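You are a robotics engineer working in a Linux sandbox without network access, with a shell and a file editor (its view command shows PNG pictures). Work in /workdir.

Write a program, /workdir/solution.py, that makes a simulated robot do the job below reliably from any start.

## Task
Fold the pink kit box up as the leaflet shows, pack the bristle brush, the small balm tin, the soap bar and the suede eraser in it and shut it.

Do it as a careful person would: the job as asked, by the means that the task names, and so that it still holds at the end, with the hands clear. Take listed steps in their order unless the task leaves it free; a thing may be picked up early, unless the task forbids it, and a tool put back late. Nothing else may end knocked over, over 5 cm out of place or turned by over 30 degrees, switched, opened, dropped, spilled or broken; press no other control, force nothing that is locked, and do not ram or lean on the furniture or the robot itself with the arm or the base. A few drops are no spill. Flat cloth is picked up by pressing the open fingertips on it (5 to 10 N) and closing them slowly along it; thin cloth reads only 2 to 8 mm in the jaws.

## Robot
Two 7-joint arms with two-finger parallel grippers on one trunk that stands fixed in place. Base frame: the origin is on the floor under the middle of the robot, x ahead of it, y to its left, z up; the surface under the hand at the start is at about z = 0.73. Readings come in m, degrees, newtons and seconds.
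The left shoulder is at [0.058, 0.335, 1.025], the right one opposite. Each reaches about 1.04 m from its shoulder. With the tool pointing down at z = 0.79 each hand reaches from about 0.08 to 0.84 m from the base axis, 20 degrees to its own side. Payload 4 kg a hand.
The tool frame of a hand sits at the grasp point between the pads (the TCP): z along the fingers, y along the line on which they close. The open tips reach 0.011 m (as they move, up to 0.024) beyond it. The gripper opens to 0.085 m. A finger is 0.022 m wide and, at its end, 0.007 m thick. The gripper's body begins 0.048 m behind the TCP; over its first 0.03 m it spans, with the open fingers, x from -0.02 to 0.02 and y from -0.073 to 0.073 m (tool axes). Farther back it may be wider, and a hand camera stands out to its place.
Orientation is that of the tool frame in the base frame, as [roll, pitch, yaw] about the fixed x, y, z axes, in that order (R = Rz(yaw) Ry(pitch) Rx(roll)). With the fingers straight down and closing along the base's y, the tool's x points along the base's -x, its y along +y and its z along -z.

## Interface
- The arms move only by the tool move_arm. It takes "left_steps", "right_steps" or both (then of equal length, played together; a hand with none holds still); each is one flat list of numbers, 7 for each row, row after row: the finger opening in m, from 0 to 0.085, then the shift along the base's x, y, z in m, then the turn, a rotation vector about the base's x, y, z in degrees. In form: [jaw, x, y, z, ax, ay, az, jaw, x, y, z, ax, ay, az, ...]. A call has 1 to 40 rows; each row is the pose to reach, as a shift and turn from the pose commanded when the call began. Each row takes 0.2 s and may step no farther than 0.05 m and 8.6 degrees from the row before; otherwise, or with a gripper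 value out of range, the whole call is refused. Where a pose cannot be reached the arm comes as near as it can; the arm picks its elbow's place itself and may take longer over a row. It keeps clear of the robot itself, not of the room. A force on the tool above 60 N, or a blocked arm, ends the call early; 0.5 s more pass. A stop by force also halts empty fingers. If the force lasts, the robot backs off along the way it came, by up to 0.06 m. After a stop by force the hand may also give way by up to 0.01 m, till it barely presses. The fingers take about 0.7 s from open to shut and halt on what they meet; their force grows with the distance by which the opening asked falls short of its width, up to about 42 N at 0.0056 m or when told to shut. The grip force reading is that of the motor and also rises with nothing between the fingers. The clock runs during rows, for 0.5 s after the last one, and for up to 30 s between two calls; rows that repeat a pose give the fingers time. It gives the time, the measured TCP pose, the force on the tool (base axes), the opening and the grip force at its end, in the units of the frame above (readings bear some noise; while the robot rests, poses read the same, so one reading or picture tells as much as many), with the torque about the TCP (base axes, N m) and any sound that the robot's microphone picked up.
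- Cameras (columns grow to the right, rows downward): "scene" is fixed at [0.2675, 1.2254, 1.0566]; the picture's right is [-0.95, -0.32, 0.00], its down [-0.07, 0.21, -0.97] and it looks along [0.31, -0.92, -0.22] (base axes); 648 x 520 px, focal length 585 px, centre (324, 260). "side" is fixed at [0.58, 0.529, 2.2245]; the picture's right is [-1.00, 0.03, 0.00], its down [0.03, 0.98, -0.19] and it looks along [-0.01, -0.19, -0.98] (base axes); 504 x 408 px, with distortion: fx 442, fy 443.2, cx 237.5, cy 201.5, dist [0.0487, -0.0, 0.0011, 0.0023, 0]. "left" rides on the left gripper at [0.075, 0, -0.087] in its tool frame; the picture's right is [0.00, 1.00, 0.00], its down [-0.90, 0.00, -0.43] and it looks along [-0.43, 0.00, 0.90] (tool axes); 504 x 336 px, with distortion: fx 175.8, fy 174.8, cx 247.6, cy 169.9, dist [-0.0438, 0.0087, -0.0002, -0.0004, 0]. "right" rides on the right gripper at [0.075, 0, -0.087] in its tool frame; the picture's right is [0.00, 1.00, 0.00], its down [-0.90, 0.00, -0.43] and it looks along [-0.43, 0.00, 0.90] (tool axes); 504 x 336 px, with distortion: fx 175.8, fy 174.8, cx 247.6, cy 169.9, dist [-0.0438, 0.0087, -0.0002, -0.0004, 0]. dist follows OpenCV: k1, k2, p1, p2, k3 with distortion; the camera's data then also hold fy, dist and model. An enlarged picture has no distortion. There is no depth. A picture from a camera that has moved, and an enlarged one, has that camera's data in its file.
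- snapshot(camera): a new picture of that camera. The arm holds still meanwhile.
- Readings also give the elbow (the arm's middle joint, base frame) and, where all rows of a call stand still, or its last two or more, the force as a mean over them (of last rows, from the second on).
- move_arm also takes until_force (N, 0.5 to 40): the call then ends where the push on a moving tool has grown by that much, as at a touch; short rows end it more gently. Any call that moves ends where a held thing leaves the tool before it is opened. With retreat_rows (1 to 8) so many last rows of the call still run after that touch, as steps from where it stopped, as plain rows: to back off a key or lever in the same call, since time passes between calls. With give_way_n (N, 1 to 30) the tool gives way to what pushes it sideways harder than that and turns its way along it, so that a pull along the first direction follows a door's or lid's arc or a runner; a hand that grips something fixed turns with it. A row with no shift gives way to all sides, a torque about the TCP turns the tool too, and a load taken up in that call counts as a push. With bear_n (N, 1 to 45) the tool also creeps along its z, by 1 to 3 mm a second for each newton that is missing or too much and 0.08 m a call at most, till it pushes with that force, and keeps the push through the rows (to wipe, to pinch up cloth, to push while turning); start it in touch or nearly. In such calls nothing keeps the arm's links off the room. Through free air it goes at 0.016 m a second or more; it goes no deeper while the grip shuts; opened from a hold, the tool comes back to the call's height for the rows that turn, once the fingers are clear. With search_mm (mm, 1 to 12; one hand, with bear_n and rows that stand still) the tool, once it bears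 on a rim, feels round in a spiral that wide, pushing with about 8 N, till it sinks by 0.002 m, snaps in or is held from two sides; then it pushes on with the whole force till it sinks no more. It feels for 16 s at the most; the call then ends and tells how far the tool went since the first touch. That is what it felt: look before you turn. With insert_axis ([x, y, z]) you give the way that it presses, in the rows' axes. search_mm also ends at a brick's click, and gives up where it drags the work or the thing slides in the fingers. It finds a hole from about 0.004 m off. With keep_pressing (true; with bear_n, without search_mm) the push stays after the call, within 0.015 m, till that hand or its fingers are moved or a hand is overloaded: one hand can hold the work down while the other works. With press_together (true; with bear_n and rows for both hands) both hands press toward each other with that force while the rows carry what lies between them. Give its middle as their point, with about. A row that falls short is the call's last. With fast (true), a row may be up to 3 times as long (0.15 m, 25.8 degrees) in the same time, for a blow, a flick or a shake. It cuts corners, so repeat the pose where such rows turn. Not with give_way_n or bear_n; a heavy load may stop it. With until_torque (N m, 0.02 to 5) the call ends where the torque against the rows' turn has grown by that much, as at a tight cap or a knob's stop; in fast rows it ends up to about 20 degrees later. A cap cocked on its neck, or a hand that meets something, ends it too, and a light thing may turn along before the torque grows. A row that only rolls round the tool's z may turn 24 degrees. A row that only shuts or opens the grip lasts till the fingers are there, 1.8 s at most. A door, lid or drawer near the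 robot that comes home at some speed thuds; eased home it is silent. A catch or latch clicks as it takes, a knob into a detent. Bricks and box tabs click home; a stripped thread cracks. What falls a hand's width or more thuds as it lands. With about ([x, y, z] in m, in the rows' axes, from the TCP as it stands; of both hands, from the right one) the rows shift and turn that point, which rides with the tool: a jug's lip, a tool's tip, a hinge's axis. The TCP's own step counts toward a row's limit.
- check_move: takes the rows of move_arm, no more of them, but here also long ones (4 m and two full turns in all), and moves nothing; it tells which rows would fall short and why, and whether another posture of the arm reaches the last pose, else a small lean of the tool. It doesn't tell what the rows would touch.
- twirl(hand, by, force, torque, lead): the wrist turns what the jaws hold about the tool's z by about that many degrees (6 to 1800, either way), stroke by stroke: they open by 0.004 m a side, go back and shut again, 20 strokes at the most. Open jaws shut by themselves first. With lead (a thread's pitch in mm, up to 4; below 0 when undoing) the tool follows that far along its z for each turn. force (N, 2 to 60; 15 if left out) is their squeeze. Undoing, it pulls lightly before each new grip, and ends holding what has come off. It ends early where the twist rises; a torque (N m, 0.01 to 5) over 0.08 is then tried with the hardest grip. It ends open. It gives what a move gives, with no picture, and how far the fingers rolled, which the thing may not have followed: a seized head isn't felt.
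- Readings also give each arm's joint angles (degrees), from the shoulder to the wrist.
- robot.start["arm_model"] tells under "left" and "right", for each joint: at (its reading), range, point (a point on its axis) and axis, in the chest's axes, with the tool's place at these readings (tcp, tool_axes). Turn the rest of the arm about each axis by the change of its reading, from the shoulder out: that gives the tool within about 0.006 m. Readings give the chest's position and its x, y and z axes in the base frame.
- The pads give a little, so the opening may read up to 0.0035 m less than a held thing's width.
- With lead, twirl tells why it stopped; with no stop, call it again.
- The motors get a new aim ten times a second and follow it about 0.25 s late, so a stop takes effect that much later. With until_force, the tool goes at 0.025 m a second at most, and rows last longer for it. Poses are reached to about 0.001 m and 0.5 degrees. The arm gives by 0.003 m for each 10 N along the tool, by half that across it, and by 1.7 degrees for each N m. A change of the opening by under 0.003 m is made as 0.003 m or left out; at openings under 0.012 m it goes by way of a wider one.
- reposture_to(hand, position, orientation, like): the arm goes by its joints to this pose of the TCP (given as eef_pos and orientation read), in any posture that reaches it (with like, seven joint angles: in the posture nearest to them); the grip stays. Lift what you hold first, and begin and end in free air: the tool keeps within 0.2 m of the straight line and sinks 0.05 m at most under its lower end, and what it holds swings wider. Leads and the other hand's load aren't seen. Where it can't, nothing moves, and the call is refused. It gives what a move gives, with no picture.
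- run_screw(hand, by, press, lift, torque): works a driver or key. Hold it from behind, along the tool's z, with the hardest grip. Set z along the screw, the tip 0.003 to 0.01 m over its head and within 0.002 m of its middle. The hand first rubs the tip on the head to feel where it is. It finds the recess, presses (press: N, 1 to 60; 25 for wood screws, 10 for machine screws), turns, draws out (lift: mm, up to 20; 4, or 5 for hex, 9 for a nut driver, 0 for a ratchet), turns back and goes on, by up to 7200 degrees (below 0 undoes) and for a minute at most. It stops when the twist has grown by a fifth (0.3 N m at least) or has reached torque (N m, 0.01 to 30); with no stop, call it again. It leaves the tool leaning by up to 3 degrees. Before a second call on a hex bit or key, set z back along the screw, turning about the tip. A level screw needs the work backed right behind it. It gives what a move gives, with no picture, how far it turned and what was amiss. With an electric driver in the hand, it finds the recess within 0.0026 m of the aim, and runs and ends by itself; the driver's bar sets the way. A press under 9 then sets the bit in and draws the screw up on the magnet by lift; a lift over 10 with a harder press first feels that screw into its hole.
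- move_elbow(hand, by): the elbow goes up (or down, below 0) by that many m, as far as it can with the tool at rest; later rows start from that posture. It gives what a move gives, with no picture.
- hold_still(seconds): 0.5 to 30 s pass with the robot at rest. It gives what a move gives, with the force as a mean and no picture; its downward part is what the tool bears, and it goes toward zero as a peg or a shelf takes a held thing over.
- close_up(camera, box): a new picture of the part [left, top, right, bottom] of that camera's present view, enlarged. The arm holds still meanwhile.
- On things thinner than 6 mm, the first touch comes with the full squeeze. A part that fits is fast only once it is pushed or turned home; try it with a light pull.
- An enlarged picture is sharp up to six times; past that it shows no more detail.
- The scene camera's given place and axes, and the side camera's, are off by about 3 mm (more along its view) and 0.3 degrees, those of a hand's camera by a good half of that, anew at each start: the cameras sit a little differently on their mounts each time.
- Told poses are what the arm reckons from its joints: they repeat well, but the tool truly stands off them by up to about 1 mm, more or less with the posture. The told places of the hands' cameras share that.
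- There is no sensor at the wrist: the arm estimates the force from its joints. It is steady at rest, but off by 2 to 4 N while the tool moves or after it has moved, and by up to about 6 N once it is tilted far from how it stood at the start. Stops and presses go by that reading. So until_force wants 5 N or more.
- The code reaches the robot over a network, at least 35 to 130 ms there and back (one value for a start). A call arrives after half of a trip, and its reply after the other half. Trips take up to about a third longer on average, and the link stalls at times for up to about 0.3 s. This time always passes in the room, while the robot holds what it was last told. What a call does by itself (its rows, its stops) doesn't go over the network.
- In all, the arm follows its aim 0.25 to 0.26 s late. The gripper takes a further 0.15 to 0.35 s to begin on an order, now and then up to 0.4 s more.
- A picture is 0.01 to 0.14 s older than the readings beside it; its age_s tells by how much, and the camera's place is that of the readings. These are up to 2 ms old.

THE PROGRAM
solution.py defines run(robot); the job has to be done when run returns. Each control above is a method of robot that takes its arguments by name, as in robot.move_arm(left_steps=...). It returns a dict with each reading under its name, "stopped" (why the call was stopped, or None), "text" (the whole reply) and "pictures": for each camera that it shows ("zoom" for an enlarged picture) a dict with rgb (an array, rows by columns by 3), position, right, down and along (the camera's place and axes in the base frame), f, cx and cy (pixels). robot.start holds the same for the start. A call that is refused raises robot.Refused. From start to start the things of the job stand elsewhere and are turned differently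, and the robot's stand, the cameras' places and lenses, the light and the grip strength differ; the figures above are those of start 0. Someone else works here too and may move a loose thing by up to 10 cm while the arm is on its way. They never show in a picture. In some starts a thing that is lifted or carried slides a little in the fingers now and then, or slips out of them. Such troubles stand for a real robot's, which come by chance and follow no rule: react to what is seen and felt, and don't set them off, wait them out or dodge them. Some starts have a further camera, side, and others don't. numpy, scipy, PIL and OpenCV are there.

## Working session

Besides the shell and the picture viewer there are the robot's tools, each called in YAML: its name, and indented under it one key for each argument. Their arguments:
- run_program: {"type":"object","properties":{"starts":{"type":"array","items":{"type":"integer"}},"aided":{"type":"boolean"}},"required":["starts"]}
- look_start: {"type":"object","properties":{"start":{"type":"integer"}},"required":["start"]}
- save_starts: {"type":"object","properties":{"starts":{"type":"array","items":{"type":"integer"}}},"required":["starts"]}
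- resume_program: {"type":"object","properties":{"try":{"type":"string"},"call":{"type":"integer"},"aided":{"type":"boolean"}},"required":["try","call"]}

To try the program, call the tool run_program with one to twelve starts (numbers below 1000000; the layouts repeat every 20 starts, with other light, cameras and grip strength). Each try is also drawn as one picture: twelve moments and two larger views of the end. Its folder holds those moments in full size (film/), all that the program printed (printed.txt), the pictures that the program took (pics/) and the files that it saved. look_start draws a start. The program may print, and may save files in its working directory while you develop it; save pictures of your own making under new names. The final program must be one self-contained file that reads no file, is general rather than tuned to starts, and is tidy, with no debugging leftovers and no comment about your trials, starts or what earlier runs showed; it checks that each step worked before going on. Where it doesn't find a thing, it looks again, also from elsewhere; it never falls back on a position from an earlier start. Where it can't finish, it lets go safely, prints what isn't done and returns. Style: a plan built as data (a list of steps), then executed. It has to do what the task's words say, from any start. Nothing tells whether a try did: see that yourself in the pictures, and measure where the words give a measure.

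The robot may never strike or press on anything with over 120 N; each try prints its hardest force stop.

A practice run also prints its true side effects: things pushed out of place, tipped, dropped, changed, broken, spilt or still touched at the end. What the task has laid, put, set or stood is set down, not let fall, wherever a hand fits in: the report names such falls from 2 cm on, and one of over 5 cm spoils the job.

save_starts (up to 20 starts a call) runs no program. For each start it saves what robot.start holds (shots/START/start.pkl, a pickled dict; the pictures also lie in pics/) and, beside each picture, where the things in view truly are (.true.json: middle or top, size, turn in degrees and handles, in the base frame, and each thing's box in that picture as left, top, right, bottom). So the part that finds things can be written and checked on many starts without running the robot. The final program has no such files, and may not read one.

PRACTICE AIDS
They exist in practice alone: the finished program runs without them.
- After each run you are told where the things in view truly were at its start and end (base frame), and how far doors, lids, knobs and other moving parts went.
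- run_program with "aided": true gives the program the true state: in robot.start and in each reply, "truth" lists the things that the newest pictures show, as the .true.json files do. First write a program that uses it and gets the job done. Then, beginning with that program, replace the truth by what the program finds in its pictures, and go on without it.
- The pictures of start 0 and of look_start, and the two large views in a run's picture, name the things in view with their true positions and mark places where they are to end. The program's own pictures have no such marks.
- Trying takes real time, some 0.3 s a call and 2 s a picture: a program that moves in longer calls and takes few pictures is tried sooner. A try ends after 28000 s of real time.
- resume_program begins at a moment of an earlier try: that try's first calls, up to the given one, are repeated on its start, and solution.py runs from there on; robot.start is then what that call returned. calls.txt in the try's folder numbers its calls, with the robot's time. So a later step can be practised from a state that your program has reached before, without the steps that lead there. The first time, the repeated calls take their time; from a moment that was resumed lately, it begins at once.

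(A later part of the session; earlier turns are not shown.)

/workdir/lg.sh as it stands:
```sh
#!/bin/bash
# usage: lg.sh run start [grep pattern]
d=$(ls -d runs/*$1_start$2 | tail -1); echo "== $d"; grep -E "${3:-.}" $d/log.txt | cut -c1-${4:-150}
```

run_program:
  starts: [100,101,102,104,105,108,109,110,116,117]
  aided: true

```text
start 100: the program ran to its end; ended at 536 s after 287 calls; force stops 0; side effects: none; picture: runs/061_start100/film.png
truly, at the start (base frame, m): pink kit box middle [0.499, 0.218, 0.731], turned -90.0 degrees; bristle brush middle [0.555, -0.11, 0.749], turned -90.0 degrees; pink kit box inside top [0.501, 0.218, 0.733], turned -90.0 degrees; small balm tin middle [0.48, -0.045, 0.748], turned -90.0 degrees; soap bar middle [0.475, -0.138, 0.748], turned -86.0 degrees; suede eraser middle [0.402, -0.08, 0.747], turned -95.0 degrees; pink kit box left side middle [0.5, 0.335, 0.731], turned to 0.0 degrees (shut 90.0, open 0.0); pink kit box left back ear middle [0.6, 0.334, 0.731], turned to 0.0 degrees (shut 90.0, open 0.0); pink kit box back wall middle [0.6, 0.218, 0.731], turned to -0.0 degrees (shut 90.0, open 0.0); pink kit box left front ear middle [0.397, 0.335, 0.731], turned to -0.0 degrees (shut 90.0, open 0.0); pink kit box front wall middle [0.398, 0.219, 0.731], turned to -0.0 degrees (shut 90.0, open 0.0); pink kit box left lid wing middle [0.7, 0.323, 0.731], turned to 0.0 degrees (shut 90.0, open 0.0); pink kit box lid middle [0.696, 0.217, 0.731], turned to 0.0 degrees (shut 90.0, open 0.0); pink kit box wall top middle [0.37, 0.219, 0.731], turned to -0.0 degrees (shut 90.0, open 0.0); pink kit box right side middle [0.498, 0.102, 0.731], turned to 0.0 degrees (shut 90.0, open 0.0);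 pink kit box right back ear middle [0.599, 0.102, 0.731], turned to 0.0 degrees (shut 90.0, open 0.0)
truly, at the end (base frame, m): pink kit box middle [0.441, 0.221, 0.731], turned -90.0 degrees; bristle brush middle [0.472, 0.255, 0.743], turned -89.0 degrees; pink kit box inside top [0.443, 0.221, 0.733], turned -90.0 degrees; small balm tin middle [0.42, 0.258, 0.742], turned -89.0 degrees; soap bar middle [0.422, 0.18, 0.742], turned -89.0 degrees; suede eraser middle [0.475, 0.176, 0.741], turned -89.0 degrees; pink kit box right lid wing middle [0.444, 0.133, 0.758], turned to 87.8 degrees (shut 90.0, open 0.0); pink kit box left lid wing middle [0.443, 0.309, 0.758], turned to 87.8 degrees (shut 90.0, open 0.0); pink kit box right back ear middle [0.515, 0.157, 0.756], turned to 89.9 degrees (shut 90.0, open 0.0); pink kit box left back ear middle [0.514, 0.286, 0.756], turned to 90.8 degrees (shut 90.0, open 0.0); pink kit box right side middle [0.442, 0.129, 0.756], turned to 89.5 degrees (shut 90.0, open 0.0); pink kit box left side middle [0.44, 0.313, 0.756], turned to 89.5 degrees (shut 90.0, open 0.0); pink kit box lid middle [0.446, 0.221, 0.777], turned to 92.3 degrees (shut 90.0, open 0.0); pink kit box back wall middle [0.518, 0.222, 0.756], turned to 90.4 degrees (shut 90.0, open 0.0); pink kit box wall top middle [0.368, 0.22, 0.781], turned to 74.6 degrees (shut 90.0, open 0.0); pink kit box right front ear middle [0.368, 0.158, 0.756], turned to 89.6 degrees (shut 90.0, open 0.0)
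truly, parts that move: pink kit box left side turns from 90 (shut) to 0 (open) degrees: 0 at the start, 0 to 136.5 on the way, 89.5 at the end; pink kit box left back ear turns from 90 (shut) to 0 (open) degrees: 0 at the start, -3.5 to 172 on the way, 90.8 at the end; pink kit box back wall turns from 90 (shut) to 0 (open) degrees: -0 at the start, -1.1 to 90.6 on the way, 90.4 at the end; pink kit box left front ear turns from 90 (shut) to 0 (open) degrees: -0 at the start, -3.5 to 171.9 on the way, 89.9 at the end; pink kit box front wall turns from 90 (shut) to 0 (open) degrees: -0 at the start, -0.1 to 90.7 on the way, 89.7 at the end; pink kit box left lid wing turns from 90 (shut) to 0 (open) degrees: 0 at the start, 0 to 92.4 on the way, 87.8 at the end; pink kit box lid turns from 90 (shut) to 0 (open) degrees: 0 at the start, -0.6 to 92.3 on the way, 92.3 at the end; pink kit box wall top turns from 90 (shut) to 0 (open) degrees: -0 at the start, -0 to 79.5 on the way, 74.6 at the end
The box is folded, packed and shut.

start 101: the program ran to its end; ended at 559 s after 291 calls; force stops 0; side effects: none; picture: runs/061_start101/film.png
truly, at the start (base frame, m): pink kit box middle [0.435, 0.155, 0.731], turned -90.0 degrees; bristle brush middle [0.505, -0.16, 0.749], turned -90.0 degrees; pink kit box inside top [0.437, 0.155, 0.733], turned -90.0 degrees; small balm tin middle [0.43, -0.095, 0.748], turned -90.0 degrees; soap bar middle [0.425, -0.188, 0.748], turned -86.0 degrees; suede eraser middle [0.352, -0.13, 0.747], turned -95.0 degrees; pink kit box back wall middle [0.537, 0.155, 0.731], turned to -0.0 degrees (shut 90.0, open 0.0); pink kit box left back ear middle [0.536, 0.271, 0.731], turned to 0.0 degrees (shut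 90.0, open 0.0); pink kit box left side middle [0.435, 0.271, 0.731], turned to 0.0 degrees (shut 90.0, open 0.0); pink kit box lid middle [0.633, 0.155, 0.731], turned to 0.0 degrees (shut 90.0, open 0.0); pink kit box left lid wing middle [0.636, 0.261, 0.731], turned to 0.0 degrees (shut 90.0, open 0.0); pink kit box right back ear middle [0.536, 0.039, 0.731], turned to 0.0 degrees (shut 90.0, open 0.0); pink kit box right side middle [0.435, 0.039, 0.731], turned to 0.0 degrees (shut 90.0, open 0.0); pink kit box front wall middle [0.334, 0.155, 0.731], turned to -0.0 degrees (shut 90.0, open 0.0); pink kit box left front ear middle [0.333, 0.271, 0.731], turned to -0.0 degrees (shut 90.0, open 0.0); pink kit box right lid wing middle [0.636, 0.05, 0.731], turned to 0.0 degrees (shut 90.0, open 0.0)
truly, at the end (base frame, m): pink kit box middle [0.435, 0.155, 0.731], turned -88.0 degrees; bristle brush middle [0.465, 0.19, 0.743], turned -89.0 degrees; pink kit box inside top [0.437, 0.155, 0.733], turned -88.0 degrees; small balm tin middle [0.413, 0.191, 0.742], turned -88.0 degrees; soap bar middle [0.416, 0.117, 0.742], turned -88.0 degrees; suede eraser middle [0.472, 0.113, 0.741], turned -87.0 degrees; pink kit box right back ear middle [0.511, 0.093, 0.756], turned to 89.8 degrees (shut 90.0, open 0.0); pink kit box right lid wing middle [0.441, 0.067, 0.758], turned to 87.8 degrees (shut 90.0, open 0.0); pink kit box left back ear middle [0.506, 0.221, 0.756], turned to 89.8 degrees (shut 90.0, open 0.0); pink kit box left lid wing middle [0.435, 0.243, 0.758], turned to 87.8 degrees (shut 90.0, open 0.0); pink kit box right side middle [0.438, 0.063, 0.756], turned to 89.5 degrees (shut 90.0, open 0.0); pink kit box left side middle [0.432, 0.247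, 0.756], turned to 89.5 degrees (shut 90.0, open 0.0); pink kit box lid middle [0.44, 0.155, 0.777], turned to 92.3 degrees (shut 90.0, open 0.0); pink kit box back wall middle [0.512, 0.157, 0.756], turned to 90.3 degrees (shut 90.0, open 0.0); pink kit box wall top middle [0.362, 0.152, 0.781], turned to 87.1 degrees (shut 90.0, open 0.0); pink kit box right front ear middle [0.364, 0.09, 0.756], turned to 89.6 degrees (shut 90.0, open 0.0)
truly, parts that move: pink kit box back wall turns from 90 (shut) to 0 (open) degrees: -0 at the start, -0.9 to 90.6 on the way, 90.3 at the end; pink kit box left back ear turns from 90 (shut) to 0 (open) degrees: 0 at the start, -5.3 to 172 on the way, 89.8 at the end; pink kit box left side turns from 90 (shut) to 0 (open) degrees: 0 at the start, 0 to 137.6 on the way, 89.5 at the end; pink kit box lid turns from 90 (shut) to 0 (open) degrees: 0 at the start, -0.5 to 92.3 on the way, 92.3 at the end; pink kit box left lid wing turns from 90 (shut) to 0 (open) degrees: 0 at the start, 0 to 93.8 on the way, 87.8 at the end; pink kit box right back ear turns from 90 (shut) to 0 (open) degrees: 0 at the start, -4.6 to 172 on the way, 89.8 at the end; pink kit box right side turns from 90 (shut) to 0 (open) degrees: 0 at the start, 0 to 137.2 on the way, 89.5 at the end; pink kit box front wall turns from 90 (shut) to 0 (open) degrees: -0 at the start, -0.1 to 90.7 on the way, 89.4 at the end
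packing the suede eraser: stopped in row 5 (right hand): the held thing left the tool; the commanded pose is now the measured one
The box is folded, packed and shut.

start 102: the program ran to its end; ended at 361 s after 196 calls; force stops 0; side effects: none; picture: runs/061_start102/film.png
truly, at the start (base frame, m): pink kit box middle [0.504, 0.211, 0.731], turned -94.0 degrees; bristle brush middle [0.555, -0.11, 0.749], turned -90.0 degrees; pink kit box inside top [0.505, 0.211, 0.733], turned -94.0 degrees; small balm tin middle [0.48, -0.045, 0.748], turned -90.0 degrees; soap bar middle [0.475, -0.138, 0.748], turned -86.0 degrees; suede eraser middle [0.402, -0.08, 0.747], turned -95.0 degrees; pink kit box back wall middle [0.605, 0.204, 0.731], turned to -0.0 degrees (shut 90.0, open 0.0); pink kit box front wall middle [0.403, 0.218, 0.731], turned to -0.0 degrees (shut 90.0, open 0.0); pink kit box right side middle [0.495, 0.095, 0.731], turned to 0.0 degrees (shut 90.0, open 0.0); pink kit box left side middle [0.512, 0.327, 0.731], turned to 0.0 degrees (shut 90.0, open 0.0); pink kit box wall top middle [0.375, 0.22, 0.731], turned to -0.0 degrees (shut 90.0, open 0.0); pink kit box right back ear middle [0.596, 0.088, 0.731], turned to 0.0 degrees (shut 90.0, open 0.0); pink kit box right front ear middle [0.393, 0.103, 0.731], turned to -0.0 degrees (shut 90.0, open 0.0); pink kit box inner wall middle [0.348, 0.222, 0.731], turned to 0.0 degrees (shut 90.0, open 0.0); pink kit box left back ear middle [0.613, 0.319, 0.731], turned to 0.0 degrees (shut 90.0, open 0.0); pink kit box left front ear middle [0.41, 0.334, 0.731], turned to -0.0 degrees (shut 90.0, open 0.0)
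truly, at the end (base frame, m): pink kit box middle [0.454, 0.221, 0.732], turned -90.0 degrees; bristle brush middle [0.555, -0.11, 0.749], turned -90.0 degrees; pink kit box inside top [0.456, 0.221, 0.733], turned -90.0 degrees; small balm tin middle [0.48, -0.045, 0.748], turned -90.0 degrees; soap bar middle [0.475, -0.138, 0.748], turned -86.0 degrees; suede eraser middle [0.402, -0.08, 0.747], turned -95.0 degrees; pink kit box right back ear middle [0.525, 0.156, 0.756], turned to 95.2 degrees (shut 90.0, open 0.0); pink kit box right side middle [0.454, 0.13, 0.756], turned to 89.2 degrees (shut 90.0, open 0.0); pink kit box left back ear middle [0.529, 0.285, 0.756], turned to 87.7 degrees (shut 90.0, open 0.0); pink kit box wall top middle [0.381, 0.222, 0.781], turned to 90.5 degrees (shut 90.0, open 0.0); pink kit box left side middle [0.455, 0.313, 0.756], turned to 90.4 degrees (shut 90.0, open 0.0); pink kit box inner wall middle [0.385, 0.222, 0.756], turned to 88.7 degrees (shut 90.0, open 0.0); pink kit box back wall middle [0.556, 0.221, 0.732], turned to -0.0 degrees (shut 90.0, open 0.0); pink kit box front wall middle [0.378, 0.222, 0.756], turned to 89.4 degrees (shut 90.0, open 0.0); pink kit box right lid wing middle [0.654, 0.12, 0.745], turned to 47.6 degrees (shut 90.0, open 0.0); pink kit box left front ear middle [0.382, 0.284, 0.756], turned to 89.6 degrees (shut 90.0, open 0.0)
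truly, parts that move: pink kit box back wall turns from 90 (shut) to 0 (open) degrees: -0 at the start, -0.6 to -0 on the way, -0 at the end; pink kit box front wall turns from 90 (shut) to 0 (open) degrees: -0 at the start, -0.1 to 90.7 on the way, 89.4 at the end; pink kit box right side turns from 90 (shut) to 0 (open) degrees: 0 at the start, 0 to 137.3 on the way, 89.2 at the end; pink kit box left side turns from 90 (shut) to 0 (open) degrees: 0 at the start, 0 to 136.4 on the way, 90.4 at the end; pink kit box wall top turns from 90 (shut) to 0 (open) degrees: -0 at the start, -0 to 93.9 on the way, 90.5 at the end; pink kit box right back ear turns from 90 (shut) to 0 (open) degrees: 0 at the start, -4.8 to 172 on the way, 95.2 at the end; pink kit box right front ear turns from 90 (shut) to 0 (open) degrees: -0 at the start, -4.8 to 172 on the way, 89.6 at the end; pink kit box inner wall turns from 90 (shut) to 0 (open) degrees: 0 at the start, 0 to 138.5 on the way, 88.7 at the end
fold the lid's left wing: the finger did not get down to the table
fold the lid's left wing: the left wing stands at 1 degrees
fold the lid's left wing: the finger did not get down to the table
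fold the lid's left wing: the left wing stands at -1 degrees
fold the lid's left wing: the finger did not get down to the table
fold the lid's left wing: the left wing stands at 1 degrees
fold the lid's left wing: the finger did not get down to the table
fold the lid's left wing: the left wing stands at 1 degrees
Stopped: the left wing stands at 1 degrees. Not done: fold the lid's left wing; fold the lid's flap; raise the back wall; pack the brush, the tin, the soap and the eraser; lower the lid with its wings inside; shut the lid with its flap tucked in.

start 104: the program ran to its end; ended at 536 s after 282 calls; force stops 0; side effects: none; picture: runs/061_start104/film.png
truly, at the start (base frame, m): pink kit box middle [0.464, 0.169, 0.731], turned -89.0 degrees; bristle brush middle [0.505, -0.16, 0.749], turned -90.0 degrees; pink kit box inside top [0.465, 0.169, 0.733], turned -89.0 degrees; small balm tin middle [0.43, -0.095, 0.748], turned -90.0 degrees; soap bar middle [0.425, -0.188, 0.748], turned -86.0 degrees; suede eraser middle [0.352, -0.13, 0.747], turned -95.0 degrees; pink kit box back wall middle [0.565, 0.17, 0.731], turned to -0.0 degrees (shut 90.0, open 0.0); goods board middle [0.43, -0.14, 0.734], turned -90.0 degrees; pink kit box left back ear middle [0.563, 0.286, 0.731], turned to 0.0 degrees (shut 90.0, open 0.0); pink kit box left side middle [0.462, 0.285, 0.731], turned to 0.0 degrees (shut 90.0, open 0.0); pink kit box right back ear middle [0.565, 0.054, 0.731], turned to 0.0 degrees (shut 90.0, open 0.0); pink kit box right side middle [0.465, 0.053, 0.731], turned to 0.0 degrees (shut 90.0, open 0.0); pink kit box lid middle [0.661, 0.171, 0.731], turned to 0.0 degrees (shut 90.0, open 0.0); pink kit box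 front wall middle [0.362, 0.168, 0.731], turned to -0.0 degrees (shut 90.0, open 0.0); pink kit box left lid wing middle [0.663, 0.277, 0.731], turned to 0.0 degrees (shut 90.0, open 0.0); pink kit box wall top middle [0.334, 0.168, 0.731], turned to -0.0 degrees (shut 90.0, open 0.0)
truly, at the end (base frame, m): pink kit box middle [0.44, 0.167, 0.731], turned -88.0 degrees; bristle brush middle [0.469, 0.202, 0.743], turned -87.0 degrees; pink kit box inside top [0.442, 0.168, 0.733], turned -88.0 degrees; small balm tin middle [0.416, 0.204, 0.742], turned -88.0 degrees; soap bar middle [0.42, 0.129, 0.742], turned -87.0 degrees; suede eraser middle [0.475, 0.125, 0.741], turned -87.0 degrees; pink kit box left lid wing middle [0.439, 0.255, 0.758], turned to 87.8 degrees (shut 90.0, open 0.0); pink kit box left back ear middle [0.511, 0.235, 0.756], turned to 89.8 degrees (shut 90.0, open 0.0); pink kit box right lid wing middle [0.446, 0.08, 0.758], turned to 87.8 degrees (shut 90.0, open 0.0); pink kit box right back ear middle [0.516, 0.106, 0.756], turned to 89.8 degrees (shut 90.0, open 0.0); pink kit box left side middle [0.436, 0.259, 0.756], turned to 89.5 degrees (shut 90.0, open 0.0); pink kit box lid middle [0.445, 0.168, 0.777], turned to 92.3 degrees (shut 90.0, open 0.0); pink kit box right side middle [0.444, 0.076, 0.756], turned to 89.5 degrees (shut 90.0, open 0.0); pink kit box back wall middle [0.516, 0.171, 0.756], turned to 90.3 degrees (shut 90.0, open 0.0); pink kit box wall top middle [0.367, 0.164, 0.781], turned to 90.4 degrees (shut 90.0, open 0.0); pink kit box left front ear middle [0.364, 0.227, 0.756], turned to 89.6 degrees (shut 90.0, open 0.0)
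truly, parts that move: pink kit box back wall turns from 90 (shut) to 0 (open) degrees: -0 at the start, -1.2 to 90.6 on the way, 90.3 at the end; pink kit box left back ear turns from 90 (shut) to 0 (open) degrees: 0 at the start, -3.9 to 172 on the way, 89.8 at the end; pink kit box left side turns from 90 (shut) to 0 (open) degrees: 0 at the start, 0 to 136.7 on the way, 89.5 at the end; pink kit box right back ear turns from 90 (shut) to 0 (open) degrees: 0 at the start, -4.3 to 172 on the way, 89.8 at the end; pink kit box right side turns from 90 (shut) to 0 (open) degrees: 0 at the start, 0 to 137 on the way, 89.5 at the end; pink kit box lid turns from 90 (shut) to 0 (open) degrees: 0 at the start, -0.6 to 92.3 on the way, 92.3 at the end; pink kit box front wall turns from 90 (shut) to 0 (open) degrees: -0 at the start, -0.1 to 90.7 on the way, 89.4 at the end; pink kit box left lid wing turns from 90 (shut) to 0 (open) degrees: 0 at the start, 0 to 92.9 on the way, 87.8 at the end
The box is folded, packed and shut.

start 105: the program ran to its end; ended at 553 s after 290 calls; force stops 0; side effects: none; picture: runs/061_start105/film.png
truly, at the start (base frame, m): pink kit box middle [0.464, 0.112, 0.731], turned -89.0 degrees; bristle brush middle [0.505, -0.21, 0.749], turned -90.0 degrees; pink kit box inside top [0.466, 0.112, 0.733], turned -89.0 degrees; small balm tin middle [0.43, -0.145, 0.748], turned -90.0 degrees; soap bar middle [0.425, -0.238, 0.748], turned -86.0 degrees; suede eraser middle [0.352, -0.18, 0.747], turned -95.0 degrees; pink kit box back wall middle [0.565, 0.114, 0.731], turned to -0.0 degrees (shut 90.0, open 0.0); pink kit box left back ear middle [0.563, 0.23, 0.731], turned to 0.0 degrees (shut 90.0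, open 0.0); pink kit box left side middle [0.462, 0.229, 0.731], turned to 0.0 degrees (shut 90.0, open 0.0); pink kit box lid middle [0.661, 0.116, 0.731], turned to 0.0 degrees (shut 90.0, open 0.0); pink kit box left lid wing middle [0.663, 0.221, 0.731], turned to 0.0 degrees (shut 90.0, open 0.0); pink kit box front wall middle [0.363, 0.111, 0.731], turned to -0.0 degrees (shut 90.0, open 0.0); pink kit box left front ear middle [0.36, 0.227, 0.731], turned to -0.0 degrees (shut 90.0, open 0.0); pink kit box right back ear middle [0.567, -0.002, 0.731], turned to 0.0 degrees (shut 90.0, open 0.0); pink kit box right side middle [0.466, -0.004, 0.731], turned to 0.0 degrees (shut 90.0, open 0.0); pink kit box wall top middle [0.335, 0.11, 0.731], turned to -0.0 degrees (shut 90.0, open 0.0)
truly, at the end (base frame, m): pink kit box middle [0.435, 0.111, 0.731], turned -89.0 degrees; bristle brush middle [0.465, 0.146, 0.743], turned -89.0 degrees; pink kit box inside top [0.437, 0.111, 0.733], turned -89.0 degrees; small balm tin middle [0.413, 0.148, 0.742], turned -89.0 degrees; soap bar middle [0.416, 0.07, 0.742], turned -88.0 degrees; suede eraser middle [0.472, 0.068, 0.741], turned -88.0 degrees; pink kit box right lid wing middle [0.439, 0.023, 0.758], turned to 87.8 degrees (shut 90.0, open 0.0); pink kit box left lid wing middle [0.436, 0.199, 0.758], turned to 87.8 degrees (shut 90.0, open 0.0); pink kit box right back ear middle [0.509, 0.048, 0.756], turned to 89.8 degrees (shut 90.0, open 0.0); pink kit box left back ear middle [0.507, 0.177, 0.756], turned to 89.8 degrees (shut 90.0, open 0.0); pink kit box right side middle [0.437, 0.019, 0.756], turned to 89.5 degrees (shut 90.0, open 0.0); pink kit box left side middle [0.433, 0.203, 0.756],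 turned to 89.5 degrees (shut 90.0, open 0.0); pink kit box lid middle [0.44, 0.111, 0.777], turned to 92.3 degrees (shut 90.0, open 0.0); pink kit box back wall middle [0.511, 0.112, 0.756], turned to 90.3 degrees (shut 90.0, open 0.0); pink kit box wall top middle [0.361, 0.109, 0.781], turned to 83.2 degrees (shut 90.0, open 0.0); pink kit box right front ear middle [0.363, 0.047, 0.756], turned to 89.6 degrees (shut 90.0, open 0.0)
truly, parts that move: pink kit box back wall turns from 90 (shut) to 0 (open) degrees: -0 at the start, -1.2 to 90.6 on the way, 90.3 at the end; pink kit box left back ear turns from 90 (shut) to 0 (open) degrees: 0 at the start, -3.1 to 172 on the way, 89.8 at the end; pink kit box left side turns from 90 (shut) to 0 (open) degrees: 0 at the start, 0 to 136.3 on the way, 89.5 at the end; pink kit box lid turns from 90 (shut) to 0 (open) degrees: 0 at the start, -0.6 to 92.3 on the way, 92.3 at the end; pink kit box left lid wing turns from 90 (shut) to 0 (open) degrees: 0 at the start, 0 to 93.8 on the way, 87.8 at the end; pink kit box front wall turns from 90 (shut) to 0 (open) degrees: -0 at the start, -0.1 to 90.7 on the way, 89.5 at the end; pink kit box left front ear turns from 90 (shut) to 0 (open) degrees: -0 at the start, -3.2 to 172 on the way, 89.8 at the end; pink kit box right back ear turns from 90 (shut) to 0 (open) degrees: 0 at the start, -4.1 to 172 on the way, 89.8 at the end
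packing the bristle brush: the bristle brush is not in the fingers
The box is folded, packed and shut.

start 108: the program ran to its end; ended at 629 s after 319 calls; force stops 1, the hardest at 68 N; side effects: none; picture: runs/061_start108/film.png
truly, at the start (base frame, m): pink kit box middle [0.504, 0.113, 0.731], turned -87.0 degrees; bristle brush middle [0.555, -0.21, 0.749], turned -90.0 degrees; pink kit box inside top [0.505, 0.113, 0.733], turned -87.0 degrees; small balm tin middle [0.48, -0.145, 0.748], turned -90.0 degrees; soap bar middle [0.475, -0.238, 0.748], turned -86.0 degrees; suede eraser middle [0.402, -0.18, 0.747], turned -95.0 degrees; goods board middle [0.48, -0.19, 0.734], turned -90.0 degrees; pink kit box back wall middle [0.605, 0.117, 0.731], turned to -0.0 degrees (shut 90.0, open 0.0); pink kit box right side middle [0.509, -0.003, 0.731], turned to 0.0 degrees (shut 90.0, open 0.0); pink kit box right back ear middle [0.61, 0.002, 0.731], turned to 0.0 degrees (shut 90.0, open 0.0); pink kit box left side middle [0.498, 0.229, 0.731], turned to 0.0 degrees (shut 90.0, open 0.0); pink kit box front wall middle [0.402, 0.108, 0.731], turned to -0.0 degrees (shut 90.0, open 0.0); pink kit box left back ear middle [0.599, 0.233, 0.731], turned to 0.0 degrees (shut 90.0, open 0.0); pink kit box wall top middle [0.375, 0.107, 0.731], turned to -0.0 degrees (shut 90.0, open 0.0); pink kit box lid middle [0.701, 0.122, 0.731], turned to 0.0 degrees (shut 90.0, open 0.0); pink kit box right front ear middle [0.407, -0.008, 0.731], turned to -0.0 degrees (shut 90.0, open 0.0)
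truly, at the end (base frame, m): pink kit box middle [0.447, 0.113, 0.731], turned -84.0 degrees; bristle brush middle [0.473, 0.151, 0.743], turned -84.0 degrees; pink kit box inside top [0.449, 0.113, 0.733], turned -84.0 degrees; small balm tin middle [0.42, 0.149, 0.742], turned -84.0 degrees; soap bar middle [0.432, 0.07, 0.742], turned -83.0 degrees; suede eraser middle [0.485, 0.073, 0.741], turned -83.0 degrees; pink kit box left lid wing middle [0.44, 0.2, 0.758], turned to 87.8 degrees (shut 90.0, open 0.0); pink kit box right lid wing middle [0.459, 0.026, 0.758], turned to 87.8 degrees (shut 90.0, open 0.0); pink kit box left back ear middle [0.513, 0.184, 0.756], turned to 89.8 degrees (shut 90.0, open 0.0); pink kit box left side middle [0.437, 0.204, 0.756], turned to 89.5 degrees (shut 90.0, open 0.0); pink kit box lid middle [0.452, 0.113, 0.777], turned to 92.4 degrees (shut 90.0, open 0.0); pink kit box right side middle [0.457, 0.021, 0.756], turned to 89.5 degrees (shut 90.0, open 0.0); pink kit box right back ear middle [0.527, 0.057, 0.756], turned to 89.8 degrees (shut 90.0, open 0.0); pink kit box back wall middle [0.523, 0.121, 0.756], turned to 90.3 degrees (shut 90.0, open 0.0); pink kit box wall top middle [0.374, 0.105, 0.78], turned to 91.7 degrees (shut 90.0, open 0.0); pink kit box left front ear middle [0.367, 0.167, 0.756], turned to 89.6 degrees (shut 90.0, open 0.0)
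truly, parts that move: pink kit box back wall turns from 90 (shut) to 0 (open) degrees: -0 at the start, -1.6 to 90.6 on the way, 90.3 at the end; pink kit box right side turns from 90 (shut) to 0 (open) degrees: 0 at the start, 0 to 136.9 on the way, 89.5 at the end; pink kit box right back ear turns from 90 (shut) to 0 (open) degrees: 0 at the start, -4 to 172 on the way, 89.8 at the end; pink kit box left side turns from 90 (shut) to 0 (open) degrees: 0 at the start, 0 to 137.3 on the way, 89.5 at the end; pink kit box front wall turns from 90 (shut) to 0 (open) degrees: -0 at the start, -0.1 to 90.7 on the way, 89.4 at the end; pink kit box left back ear turns from 90 (shut) to 0 (open) degrees: 0 at the start, -4.8 to 172 on the way, 89.8 at the end; pink kit box wall top turns from 90 (shut) to 0 (open) degrees: -0 at the start, -0 to 94.6 on the way, 91.7 at the end; pink kit box lid turns from 90 (shut) to 0 (open) degrees: 0 at the start, -0.5 to 92.4 on the way, 92.4 at the end
lower the lid with its wings inside: the right wing stands at 70 degrees
shut the lid with its flap tucked in: the back wall stands at 84 degrees, the lid stands at 80 degrees
The box is folded, packed and shut.

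start 109: the program ran to its end; ended at 706 s after 362 calls; force stops 0; side effects: none; picture: runs/061_start109/film.png
truly, at the start (base frame, m): pink kit box middle [0.562, 0.262, 0.731], turned -92.0 degrees; bristle brush middle [0.605, -0.06, 0.749], turned -90.0 degrees; pink kit box inside top [0.563, 0.262, 0.733], turned -92.0 degrees; small balm tin middle [0.53, 0.005, 0.748], turned -90.0 degrees; soap bar middle [0.525, -0.088, 0.748], turned -86.0 degrees; suede eraser middle [0.452, -0.03, 0.747], turned -95.0 degrees; pink kit box back wall middle [0.663, 0.259, 0.731], turned to -0.0 degrees (shut 90.0, open 0.0); pink kit box front wall middle [0.46, 0.266, 0.731], turned to -0.0 degrees (shut 90.0, open 0.0); pink kit box left side middle [0.565, 0.378, 0.731], turned to 0.0 degrees (shut 90.0, open 0.0); pink kit box right side middle [0.558, 0.146, 0.731], turned to 0.0 degrees (shut 90.0, open 0.0); pink kit box wall top middle [0.432, 0.267, 0.731], turned to -0.0 degrees (shut 90.0, open 0.0); pink kit box left back ear middle [0.666, 0.375, 0.731], turned to 0.0 degrees (shut 90.0, open 0.0); pink kit box right back ear middle [0.658, 0.143, 0.731], turned to 0.0 degrees (shut 90.0, open 0.0); pink kit box left front ear middle [0.463, 0.382, 0.731], turned to -0.0 degrees (shut 90.0, open 0.0); pink kit box right front ear middle [0.455, 0.15, 0.731], turned to -0.0 degrees (shut 90.0, open 0.0); pink kit box inner wall middle [0.405, 0.267, 0.731], turned to 0.0 degrees (shut 90.0, open 0.0)
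truly, at the end (base frame, m): pink kit box middle [0.441, 0.267, 0.731], turned -89.0 degrees; bristle brush middle [0.471, 0.301, 0.743], turned -88.0 degrees; pink kit box inside top [0.443, 0.267, 0.733], turned -89.0 degrees; small balm tin middle [0.418, 0.303, 0.742], turned -88.0 degrees; soap bar middle [0.422, 0.226, 0.742], turned -88.0 degrees; suede eraser middle [0.477, 0.223, 0.741], turned -88.0 degrees; pink kit box left lid wing middle [0.441, 0.355, 0.758], turned to 87.8 degrees (shut 90.0, open 0.0); pink kit box right lid wing middle [0.446, 0.179, 0.758], turned to 87.8 degrees (shut 90.0, open 0.0); pink kit box right back ear middle [0.515, 0.204, 0.756], turned to 90.8 degrees (shut 90.0, open 0.0); pink kit box left back ear middle [0.513, 0.333, 0.756], turned to 89.8 degrees (shut 90.0, open 0.0); pink kit box left side middle [0.439, 0.359, 0.756], turned to 89.5 degrees (shut 90.0, open 0.0); pink kit box right side middle [0.443, 0.175, 0.756], turned to 89.5 degrees (shut 90.0, open 0.0); pink kit box lid middle [0.446, 0.267, 0.777], turned to 92.3 degrees (shut 90.0, open 0.0); pink kit box back wall middle [0.517, 0.269, 0.756], turned to 90.3 degrees (shut 90.0, open 0.0); pink kit box wall top middle [0.368, 0.265, 0.781], turned to 81.9 degrees (shut 90.0, open 0.0); pink kit box left front ear middle [0.366, 0.328, 0.756], turned to 89.6 degrees (shut 90.0, open 0.0)
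truly, parts that move: pink kit box back wall turns from 90 (shut) to 0 (open) degrees: -0 at the start, -1.5 to 90.6 on the way, 90.3 at the end; pink kit box front wall turns from 90 (shut) to 0 (open) degrees: -0 at the start, -0.1 to 90.7 on the way, 89.5 at the end; pink kit box left side turns from 90 (shut) to 0 (open) degrees: 0 at the start, 0 to 136.3 on the way, 89.5 at the end; pink kit box right side turns from 90 (shut) to 0 (open) degrees: 0 at the start, 0 to 137.4 on the way, 89.5 at the end; pink kit box wall top turns from 90 (shut) to 0 (open) degrees: -0 at the start, -0 to 89.8 on the way, 81.9 at the end; pink kit box left back ear turns from 90 (shut) to 0 (open) degrees: 0 at the start, -3.1 to 172 on the way, 89.8 at the end; pink kit box right back ear turns from 90 (shut) to 0 (open) degrees: 0 at the start, -5 to 172 on the way, 90.8 at the end; pink kit box left front ear turns from 90 (shut) to 0 (open) degrees: -0 at the start, -3.1 to 172 on the way, 89.6 at the end
fold the right ears in: the right back ear stands at 74 degrees
fold the right ears in: the right back ear stands at 75 degrees
roll the front wall over the ears and lock it: the front wall stands at 51 degrees, the wall top stands at 39 degrees, the left side stands at 76 degrees, the right side stands at 77 degrees
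The box is folded, packed and shut.

start 110: the program ran to its end; ended at 566 s after 282 calls; force stops 1, the hardest at 69 N; side effects: none; picture: runs/061_start110/film.png
truly, at the start (base frame, m): pink kit box middle [0.466, 0.164, 0.731], turned -91.0 degrees; bristle brush middle [0.505, -0.16, 0.749], turned -90.0 degrees; pink kit box inside top [0.467, 0.164, 0.733], turned -91.0 degrees; small balm tin middle [0.43, -0.095, 0.748], turned -90.0 degrees; soap bar middle [0.425, -0.188, 0.748], turned -86.0 degrees; suede eraser middle [0.352, -0.13, 0.747], turned -95.0 degrees; pink kit box back wall middle [0.567, 0.161, 0.731], turned to -0.0 degrees (shut 90.0, open 0.0); pink kit box left side middle [0.468, 0.28, 0.731], turned to 0.0 degrees (shut 90.0, open 0.0); pink kit box left back ear middle [0.569, 0.277, 0.731], turned to 0.0 degrees (shut 90.0, open 0.0); pink kit box front wall middle [0.364, 0.166, 0.731], turned to -0.0 degrees (shut 90.0, open 0.0); pink kit box left front ear middle [0.366, 0.282, 0.731], turned to -0.0 degrees (shut 90.0, open 0.0); pink kit box right side middle [0.463, 0.047, 0.731], turned to 0.0 degrees (shut 90.0, open 0.0); pink kit box lid middle [0.663, 0.159, 0.731], turned to 0.0 degrees (shut 90.0, open 0.0); pink kit box right back ear middle [0.563, 0.045, 0.731], turned to 0.0 degrees (shut 90.0, open 0.0); pink kit box wall top middle [0.337, 0.167, 0.731], turned to -0.0 degrees (shut 90.0, open 0.0); pink kit box left lid wing middle [0.669, 0.264, 0.731], turned to 0.0 degrees (shut 90.0, open 0.0)
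truly, at the end (base frame, m): pink kit box middle [0.438, 0.171, 0.731], turned -91.0 degrees; bristle brush middle [0.468, 0.205, 0.743], turned -91.0 degrees; pink kit box inside top [0.439, 0.171, 0.733], turned -91.0 degrees; small balm tin middle [0.418, 0.211, 0.742], turned -91.0 degrees; soap bar middle [0.416, 0.131, 0.742], turned -91.0 degrees; suede eraser middle [0.469, 0.124, 0.741], turned -90.0 degrees; pink kit box right lid wing middle [0.439, 0.083, 0.758], turned to 87.8 degrees (shut 90.0, open 0.0); pink kit box right back ear middle [0.509, 0.106, 0.756], turned to 91.8 degrees (shut 90.0, open 0.0); pink kit box left lid wing middle [0.442, 0.259, 0.758], turned to 87.8 degrees (shut 90.0, open 0.0); pink kit box left back ear middle [0.511, 0.234, 0.756], turned to 91.8 degrees (shut 90.0, open 0.0); pink kit box right side middle [0.436, 0.08, 0.756], turned to 89.6 degrees (shut 90.0, open 0.0); pink kit box lid middle [0.442, 0.171, 0.777], turned to 92.4 degrees (shut 90.0, open 0.0); pink kit box left side middle [0.439, 0.263, 0.756], turned to 89.6 degrees (shut 90.0, open 0.0); pink kit box back wall middle [0.514, 0.17, 0.756], turned to 90.2 degrees (shut 90.0, open 0.0); pink kit box wall top middle [0.364, 0.173, 0.781], turned to 87.1 degrees (shut 90.0, open 0.0); pink kit box right front ear middle [0.363, 0.11, 0.756], turned to 89.6 degrees (shut 90.0, open 0.0)
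truly, parts that move: pink kit box back wall turns from 90 (shut) to 0 (open) degrees: -0 at the start, -0.9 to 90.7 on the way, 90.2 at the end; pink kit box left side turns from 90 (shut) to 0 (open) degrees: 0 at the start, 0 to 136.7 on the way, 89.6 at the end; pink kit box left back ear turns from 90 (shut) to 0 (open) degrees: 0 at the start, -3.9 to 172 on the way, 91.8 at the end; pink kit box front wall turns from 90 (shut) to 0 (open) degrees: -0 at the start, -0.1 to 90.7 on the way, 89.4 at the end; pink kit box left front ear turns from 90 (shut) to 0 (open) degrees: -0 at the start, -3.9 to 171.9 on the way, 89.6 at the end; pink kit box right side turns from 90 (shut) to 0 (open) degrees: 0 at the start, 0 to 137.3 on the way, 89.6 at the end; pink kit box lid turns from 90 (shut) to 0 (open) degrees: 0 at the start, -0.5 to 92.4 on the way, 92.4 at the end; pink kit box right back ear turns from 90 (shut) to 0 (open) degrees: 0 at the start, -4.9 to 172 on the way, 91.8 at the end
roll the front wall over the ears and lock it: stopped in row 2 (left hand): the force on the tool passed its limit at 69 N (the readings are from after the stop); the commanded pose is now the measured one
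The box is folded, packed and shut.

start 116: the program ran to its end; ended at 539 s after 279 calls; force stops 0; side effects: none; picture: runs/061_start116/film.png
truly, at the start (base frame, m): pink kit box middle [0.435, 0.155, 0.731], turned -90.0 degrees; bristle brush middle [0.505, -0.16, 0.749], turned -90.0 degrees; pink kit box inside top [0.437, 0.155, 0.733], turned -90.0 degrees; small balm tin middle [0.43, -0.095, 0.748], turned -90.0 degrees; soap bar middle [0.425, -0.188, 0.748], turned -86.0 degrees; suede eraser middle [0.352, -0.13, 0.747], turned -95.0 degrees; pink kit box left back ear middle [0.536, 0.271, 0.731], turned to 0.0 degrees (shut 90.0, open 0.0); pink kit box back wall middle [0.537, 0.155, 0.731], turned to -0.0 degrees (shut 90.0, open 0.0); pink kit box left side middle [0.435, 0.271, 0.731], turned to 0.0 degrees (shut 90.0, open 0.0); pink kit box left lid wing middle [0.636, 0.261, 0.731], turned to 0.0 degrees (shut 90.0, open 0.0); pink kit box lid middle [0.633, 0.155, 0.731], turned to 0.0 degrees (shut 90.0, open 0.0); pink kit box left front ear middle [0.333, 0.271, 0.731], turned to -0.0 degrees (shut 90.0, open 0.0); pink kit box front wall middle [0.334, 0.155, 0.731], turned to -0.0 degrees (shut 90.0, open 0.0); pink kit box right back ear middle [0.536, 0.039, 0.731], turned to 0.0 degrees (shut 90.0, open 0.0); pink kit box right side middle [0.435, 0.039, 0.731], turned to 0.0 degrees (shut 90.0, open 0.0); pink kit box wall top middle [0.306, 0.155, 0.731], turned to -0.0 degrees (shut 90.0, open 0.0)
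truly, at the end (base frame, m): pink kit box middle [0.443, 0.155, 0.731], turned -88.0 degrees; bristle brush middle [0.473, 0.19, 0.743], turned -89.0 degrees; pink kit box inside top [0.445, 0.155, 0.733], turned -88.0 degrees; small balm tin middle [0.42, 0.193, 0.742], turned -88.0 degrees; soap bar middle [0.423, 0.115, 0.742], turned -88.0 degrees; suede eraser middle [0.478, 0.11, 0.741], turned -87.0 degrees; pink kit box right lid wing middle [0.448, 0.068, 0.758], turned to 87.8 degrees (shut 90.0, open 0.0); pink kit box right back ear middle [0.518, 0.093, 0.756], turned to 89.8 degrees (shut 90.0, open 0.0); pink kit box left lid wing middle [0.443, 0.243, 0.758], turned to 87.8 degrees (shut 90.0, open 0.0); pink kit box left back ear middle [0.514, 0.222, 0.756], turned to 89.8 degrees (shut 90.0, open 0.0); pink kit box right side middle [0.446, 0.064, 0.756], turned to 89.5 degrees (shut 90.0, open 0.0); pink kit box lid middle [0.448, 0.155, 0.777], turned to 92.3 degrees (shut 90.0, open 0.0); pink kit box left side middle [0.44, 0.247, 0.756], turned to 89.5 degrees (shut 90.0, open 0.0); pink kit box back wall middle [0.52, 0.158, 0.756], turned to 90.3 degrees (shut 90.0, open 0.0); pink kit box wall top middle [0.37, 0.153, 0.781], turned to 88.3 degrees (shut 90.0, open 0.0); pink kit box right front ear middle [0.372, 0.091, 0.756], turned to 89.6 degrees (shut 90.0, open 0.0)
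truly, parts that move: pink kit box left back ear turns from 90 (shut) to 0 (open) degrees: 0 at the start, -4.1 to 172 on the way, 89.8 at the end; pink kit box back wall turns from 90 (shut) to 0 (open) degrees: -0 at the start, -1 to 90.6 on the way, 90.3 at the end; pink kit box left side turns from 90 (shut) to 0 (open) degrees: 0 at the start, 0 to 136.8 on the way, 89.5 at the end; pink kit box left lid wing turns from 90 (shut) to 0 (open) degrees: 0 at the start, 0 to 92.5 on the way, 87.8 at the end; pink kit box lid turns from 90 (shut) to 0 (open) degrees: 0 at the start, -0.5 to 92.3 on the way, 92.3 at the end; pink kit box left front ear turns from 90 (shut) to 0 (open) degrees: -0 at the start, -4.1 to 171.9 on the way, 89.6 at the end; pink kit box front wall turns from 90 (shut) to 0 (open) degrees: -0 at the start, -0.1 to 90.7 on the way, 89.4 at the end; pink kit box right back ear turns from 90 (shut) to 0 (open) degrees: 0 at the start, -5.9 to 172 on the way, 89.8 at the end
The box is folded, packed and shut.

start 117: the program ran to its end; ended at 518 s after 273 calls; force stops 1, the hardest at 95 N; side effects: none; picture: runs/061_start117/film.png
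truly, at the start (base frame, m): pink kit box middle [0.435, 0.155, 0.731], turned -90.0 degrees; bristle brush middle [0.505, -0.16, 0.749], turned -90.0 degrees; pink kit box inside top [0.437, 0.155, 0.733], turned -90.0 degrees; small balm tin middle [0.43, -0.095, 0.748], turned -90.0 degrees; soap bar middle [0.425, -0.188, 0.748], turned -86.0 degrees; suede eraser middle [0.352, -0.13, 0.747], turned -95.0 degrees; pink kit box left back ear middle [0.536, 0.271, 0.731], turned to 0.0 degrees (shut 90.0, open 0.0); pink kit box back wall middle [0.537, 0.155, 0.731], turned to -0.0 degrees (shut 90.0, open 0.0); pink kit box left side middle [0.435, 0.271, 0.731], turned to 0.0 degrees (shut 90.0, open 0.0); goods board middle [0.43, -0.14, 0.734], turned -90.0 degrees; pink kit box left lid wing middle [0.636, 0.261, 0.731], turned to 0.0 degrees (shut 90.0, open 0.0); pink kit box lid middle [0.633, 0.155, 0.731], turned to 0.0 degrees (shut 90.0, open 0.0); pink kit box left front ear middle [0.333, 0.271, 0.731], turned to -0.0 degrees (shut 90.0, open 0.0); pink kit box front wall middle [0.334, 0.155, 0.731], turned to -0.0 degrees (shut 90.0, open 0.0); pink kit box right back ear middle [0.536, 0.039, 0.731], turned to 0.0 degrees (shut 90.0, open 0.0); pink kit box right side middle [0.435, 0.039, 0.731], turned to 0.0 degrees (shut 90.0, open 0.0)
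truly, at the end (base frame, m): pink kit box middle [0.434, 0.158, 0.731], turned -87.0 degrees; bristle brush middle [0.463, 0.194, 0.743], turned -87.0 degrees; pink kit box inside top [0.436, 0.158, 0.733], turned -87.0 degrees; small balm tin middle [0.411, 0.194, 0.742], turned -87.0 degrees; soap bar middle [0.416, 0.117, 0.742], turned -86.0 degrees; suede eraser middle [0.469, 0.115, 0.741], turned -86.0 degrees; pink kit box right lid wing middle [0.441, 0.07, 0.758], turned to 87.8 degrees (shut 90.0, open 0.0); pink kit box left back ear middle [0.503, 0.226, 0.756], turned to 90.0 degrees (shut 90.0, open 0.0); pink kit box left lid wing middle [0.432, 0.246, 0.758], turned to 87.8 degrees (shut 90.0, open 0.0); pink kit box right back ear middle [0.51, 0.098, 0.756], turned to 90.0 degrees (shut 90.0, open 0.0); pink kit box right side middle [0.439, 0.066, 0.756], turned to 89.5 degrees (shut 90.0, open 0.0); pink kit box lid middle [0.439, 0.158, 0.777], turned to 92.4 degrees (shut 90.0, open 0.0); pink kit box left side middle [0.429, 0.25, 0.756], turned to 89.5 degrees (shut 90.0, open 0.0); pink kit box back wall middle [0.51, 0.162, 0.756], turned to 90.2 degrees (shut 90.0, open 0.0); pink kit box wall top middle [0.36, 0.154, 0.78], turned to 92.9 degrees (shut 90.0, open 0.0); pink kit box right front ear middle [0.364, 0.092, 0.756], turned to 89.6 degrees (shut 90.0, open 0.0)
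truly, parts that move: pink kit box left back ear turns from 90 (shut) to 0 (open) degrees: 0 at the start, -4.4 to 172 on the way, 90 at the end; pink kit box back wall turns from 90 (shut) to 0 (open) degrees: -0 at the start, -1.2 to 90.6 on the way, 90.2 at the end; pink kit box left side turns from 90 (shut) to 0 (open) degrees: 0 at the start, 0 to 137 on the way, 89.5 at the end; pink kit box left lid wing turns from 90 (shut) to 0 (open) degrees: 0 at the start, 0 to 93.5 on the way, 87.8 at the end; pink kit box lid turns from 90 (shut) to 0 (open) degrees: 0 at the start, -0.5 to 92.4 on the way, 92.4 at the end; pink kit box left front ear turns from 90 (shut) to 0 (open) degrees: -0 at the start, -4.4 to 171.7 on the way, 89.6 at the end; pink kit box front wall turns from 90 (shut) to 0 (open) degrees: -0 at the start, -0.1 to 90.7 on the way, 89.4 at the end; pink kit box right back ear turns from 90 (shut) to 0 (open) degrees: 0 at the start, -4 to 172 on the way, 90 at the end
roll the front wall over the ears and lock it: stopped in row 1 (left hand): the force on the tool passed its limit at 95 N (the readings are from after the stop); the commanded pose is now the measured one
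The box is folded, packed and shut.
```

```bash
cd /workdir && for s in 117 110; do ./lg.sh 061 $s 'ears:|off:|below|upright|roll|squeeze|lock|drag|STOP|NOTE|PRINT' 190; done; ./lg.sh 061 102 . 170 | sed -n '/== lock_front/,$p' | head -30
```

```text
== runs/061_start117
[96] ears: sL=92 sR=92 fw=37 in=21 box 435,156,0 |l z39 e3,-2,10 F-1,0,16
[97] off: sL=92 sR=92 fw?=37 in?=21 box 435,156,0 |l z36 e3,-2,7 F-2,1,14
[99] below: sL=92 sR=92 fw=85 top=15 in=85 box 435,156,0 |l z36 e2,-2,6 F-2,-0,14 |r z51 e2,2,4 F1,2,6
[100] upright: sL=92 sR=92 fw=90 top=12 in=95 box 435,156,0 |l z35 e2,-2,6 F-1,-0,13 |r z48 e-2,1,4 F-5,0,6
[101] roll w=16.0: sL=92 sR=92 fw=91 top=23 in=135 box 436,156,0 |l z35 e2,-2,6 F-1,-0,12 |r z31 e2,2,9 F-1,0,16
   STOP 102 row 4 (left hand): the held thing left the tool; the commanded pose is now the measured on
[104] squeeze w=13.1: sL=92 sR=92 fw=91 top=34 in=132 box 436,155,0 |r z28 e2,2,6 F3,-1,10
   STOP 107 row 3 (right hand): the held thing left the tool; the commanded pose is now the measured o
   NOTE 107 heard: click, click
[109] lock: sL=90 sR=90 fw=90 top=94 in=86 box 434,155,0 |l z50 e5,2,17 F0,2,48 |r z22 e-1,-0,-0 F-2,-0,1
   STOP 110 row 1 (left hand): the force on the tool passed its limit at 95 N (the readings are from a
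   PRINT roll the front wall over the ears and lock it: stopped in row 1 (left hand): the force on the tool passed its limit at 95 N (the readings are from after the stop); the commanded pos
[115] == lock_front  t=219 [433.7 156.9   2.4] m0.98 fw=88/89 top=89/94 in=90/86 sL=90/90 sR=90/90 err [ 0.7 -0.3  0.1]
   STOP 247 row 2 (right hand): the held thing left the tool; the commanded pose is now the measured o
   PRINT The box is folded, packed and shut.
== runs/061_start110
[99] ears: sL=92 sR=92 fw=35 in=19 box 467,168,-1 |l z35 e2,-1,7 F-1,-1,13
[100] off: sL=92 sR=92 fw?=35 in?=19 box 467,168,-1 |l z34 e2,-1,5 F-1,-1,11
[102] below: sL=92 sR=92 beR=95 fw=86 top=15 in=91 box 472,167,-1 |l z33 e1,-1,4 F-1,-1,9 |r z51 e3,1,4 F1,2,5
[103] upright: sL=92 sR=92 beR=95 fw=90 top=13 in=97 box 472,167,-1 |l z33 e1,-1,4 F-1,-1,9 |r z48 e2,1,3 F-1,2,5
[104] roll w=18.0: sL=92 sR=92 beR=95 fw=91 top=19 in=138 box 472,167,-1 |l z33 e1,-1,4 F-1,-1,10 |r z29 e7,-0,7 F6,0,9
   STOP 105 row 4 (left hand): the held thing left the tool; the commanded pose is now the measured on
[107] squeeze w=14.8: sL=92 sR=92 fw=91 top=31 in=133 box 467,167,-2 tilt 1 |r z27 e2,1,5 F2,0,9
   STOP 110 row 3 (right hand): the held thing left the tool; the commanded pose is now the measured o
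   NOTE 110 heard: click, click
[112] lock: sL=89 sR=89 fw=90 top=84 in=97 box 466,166,-2 |l z51 e4,1,18 F-3,1,50 |r z22 e-0,-0,0 F0,-1,0
   STOP 113 row 2 (left hand): the force on the tool passed its limit at 69 N (the readings are from a
   PRINT roll the front wall over the ears and lock it: stopped in row 2 (left hand): the force on the tool passed its limit at 69 N (the readings are from after the stop); the commanded pos
[118] == lock_front  t=241 [460.1 170.2  -1.1] m0.98 fw=87/89 top=89/89 in=90/90 sL=90/89 sR=89/89 err [-0.5  2.2 -0.2]
   STOP 256 row 2 (right hand): the held thing left the tool; the commanded pose is now the measured o
   PRINT The box is folded, packed and shut.
[122] == lock_front  t=233 [508.7 214.3  -2. ] m0.98 fw=89/89 top=91/92 in=88/87 sL=91/90 sR=91/90 err [-0.7 -0.7  0.2]
[128] == draw_near  t=247 [445.9 216.9  -2. ] m0.98  err [-0.5 -0.9  0.2]
[138] edge lag=20.5 shift=-5.0,-0.4: sL=90 sR=90 fw?=89 top?=91 in?=89 box 449,217,-1 |l z4 e13,12,32 F1,12,24 |r z-1 e3,-21,1 F-4,-26,10
[140] flip: sL=90 sR=90 fw?=89 top?=91 in?=89 wR=11 box 449,217,-1 |r z17 e-2,1,-0 F-2,1,0
[142] over: beL=88 beR=91 top?=91 wR=97 box 449,217,-1 |r z32 e-0,-2,-1 F-1,-4,1
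[150] == fold_wing right t=279 [448.3 211.1  -0.6] m0.98 beR=96/95 wR=48/48 err [-0.7 -1.1  0.1]
   PRINT fold the lid's left wing: the finger did not get down to the table
[161] == fold_wing left t=299 [449.5 214.4  -0.5] m0.98 beL=91/88 wL=1/0 err [-0.7 -0.8  0.2]
   PRINT fold the lid's left wing: the left wing stands at 1 degrees
   PRINT fold the lid's left wing: the finger did not get down to the table
[172] == fold_wing left t=318 [450.8 215.6  -0.4] m0.98 beL=91/88 wL=-1/0 err [-0.4 -1.2  0.3]
   PRINT fold the lid's left wing: the left wing stands at -1 degrees
   PRINT fold the lid's left wing: the finger did not get down to the table
[183] == fold_wing left t=336 [451.4 217.3  -0.3] m0.98 beL=91/88 wL=1/0 err [-0.6 -1.1  0.3]
   PRINT fold the lid's left wing: the left wing stands at 1 degrees
   PRINT fold the lid's left wing: the finger did not get down to the table
[194] == fold_wing left t=354 [453.9 220.5  -0.2] m0.98 beL=91/88 wL=1/0 err [-0.5 -0.9  0.1]
   PRINT fold the lid's left wing: the left wing stands at 1 degrees
   PRINT Stopped: the left wing stands at 1 degrees. Not done: fold the lid's left wing; fold the lid's flap; raise the back wall; pack the brush, the tin, the soap and t
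```

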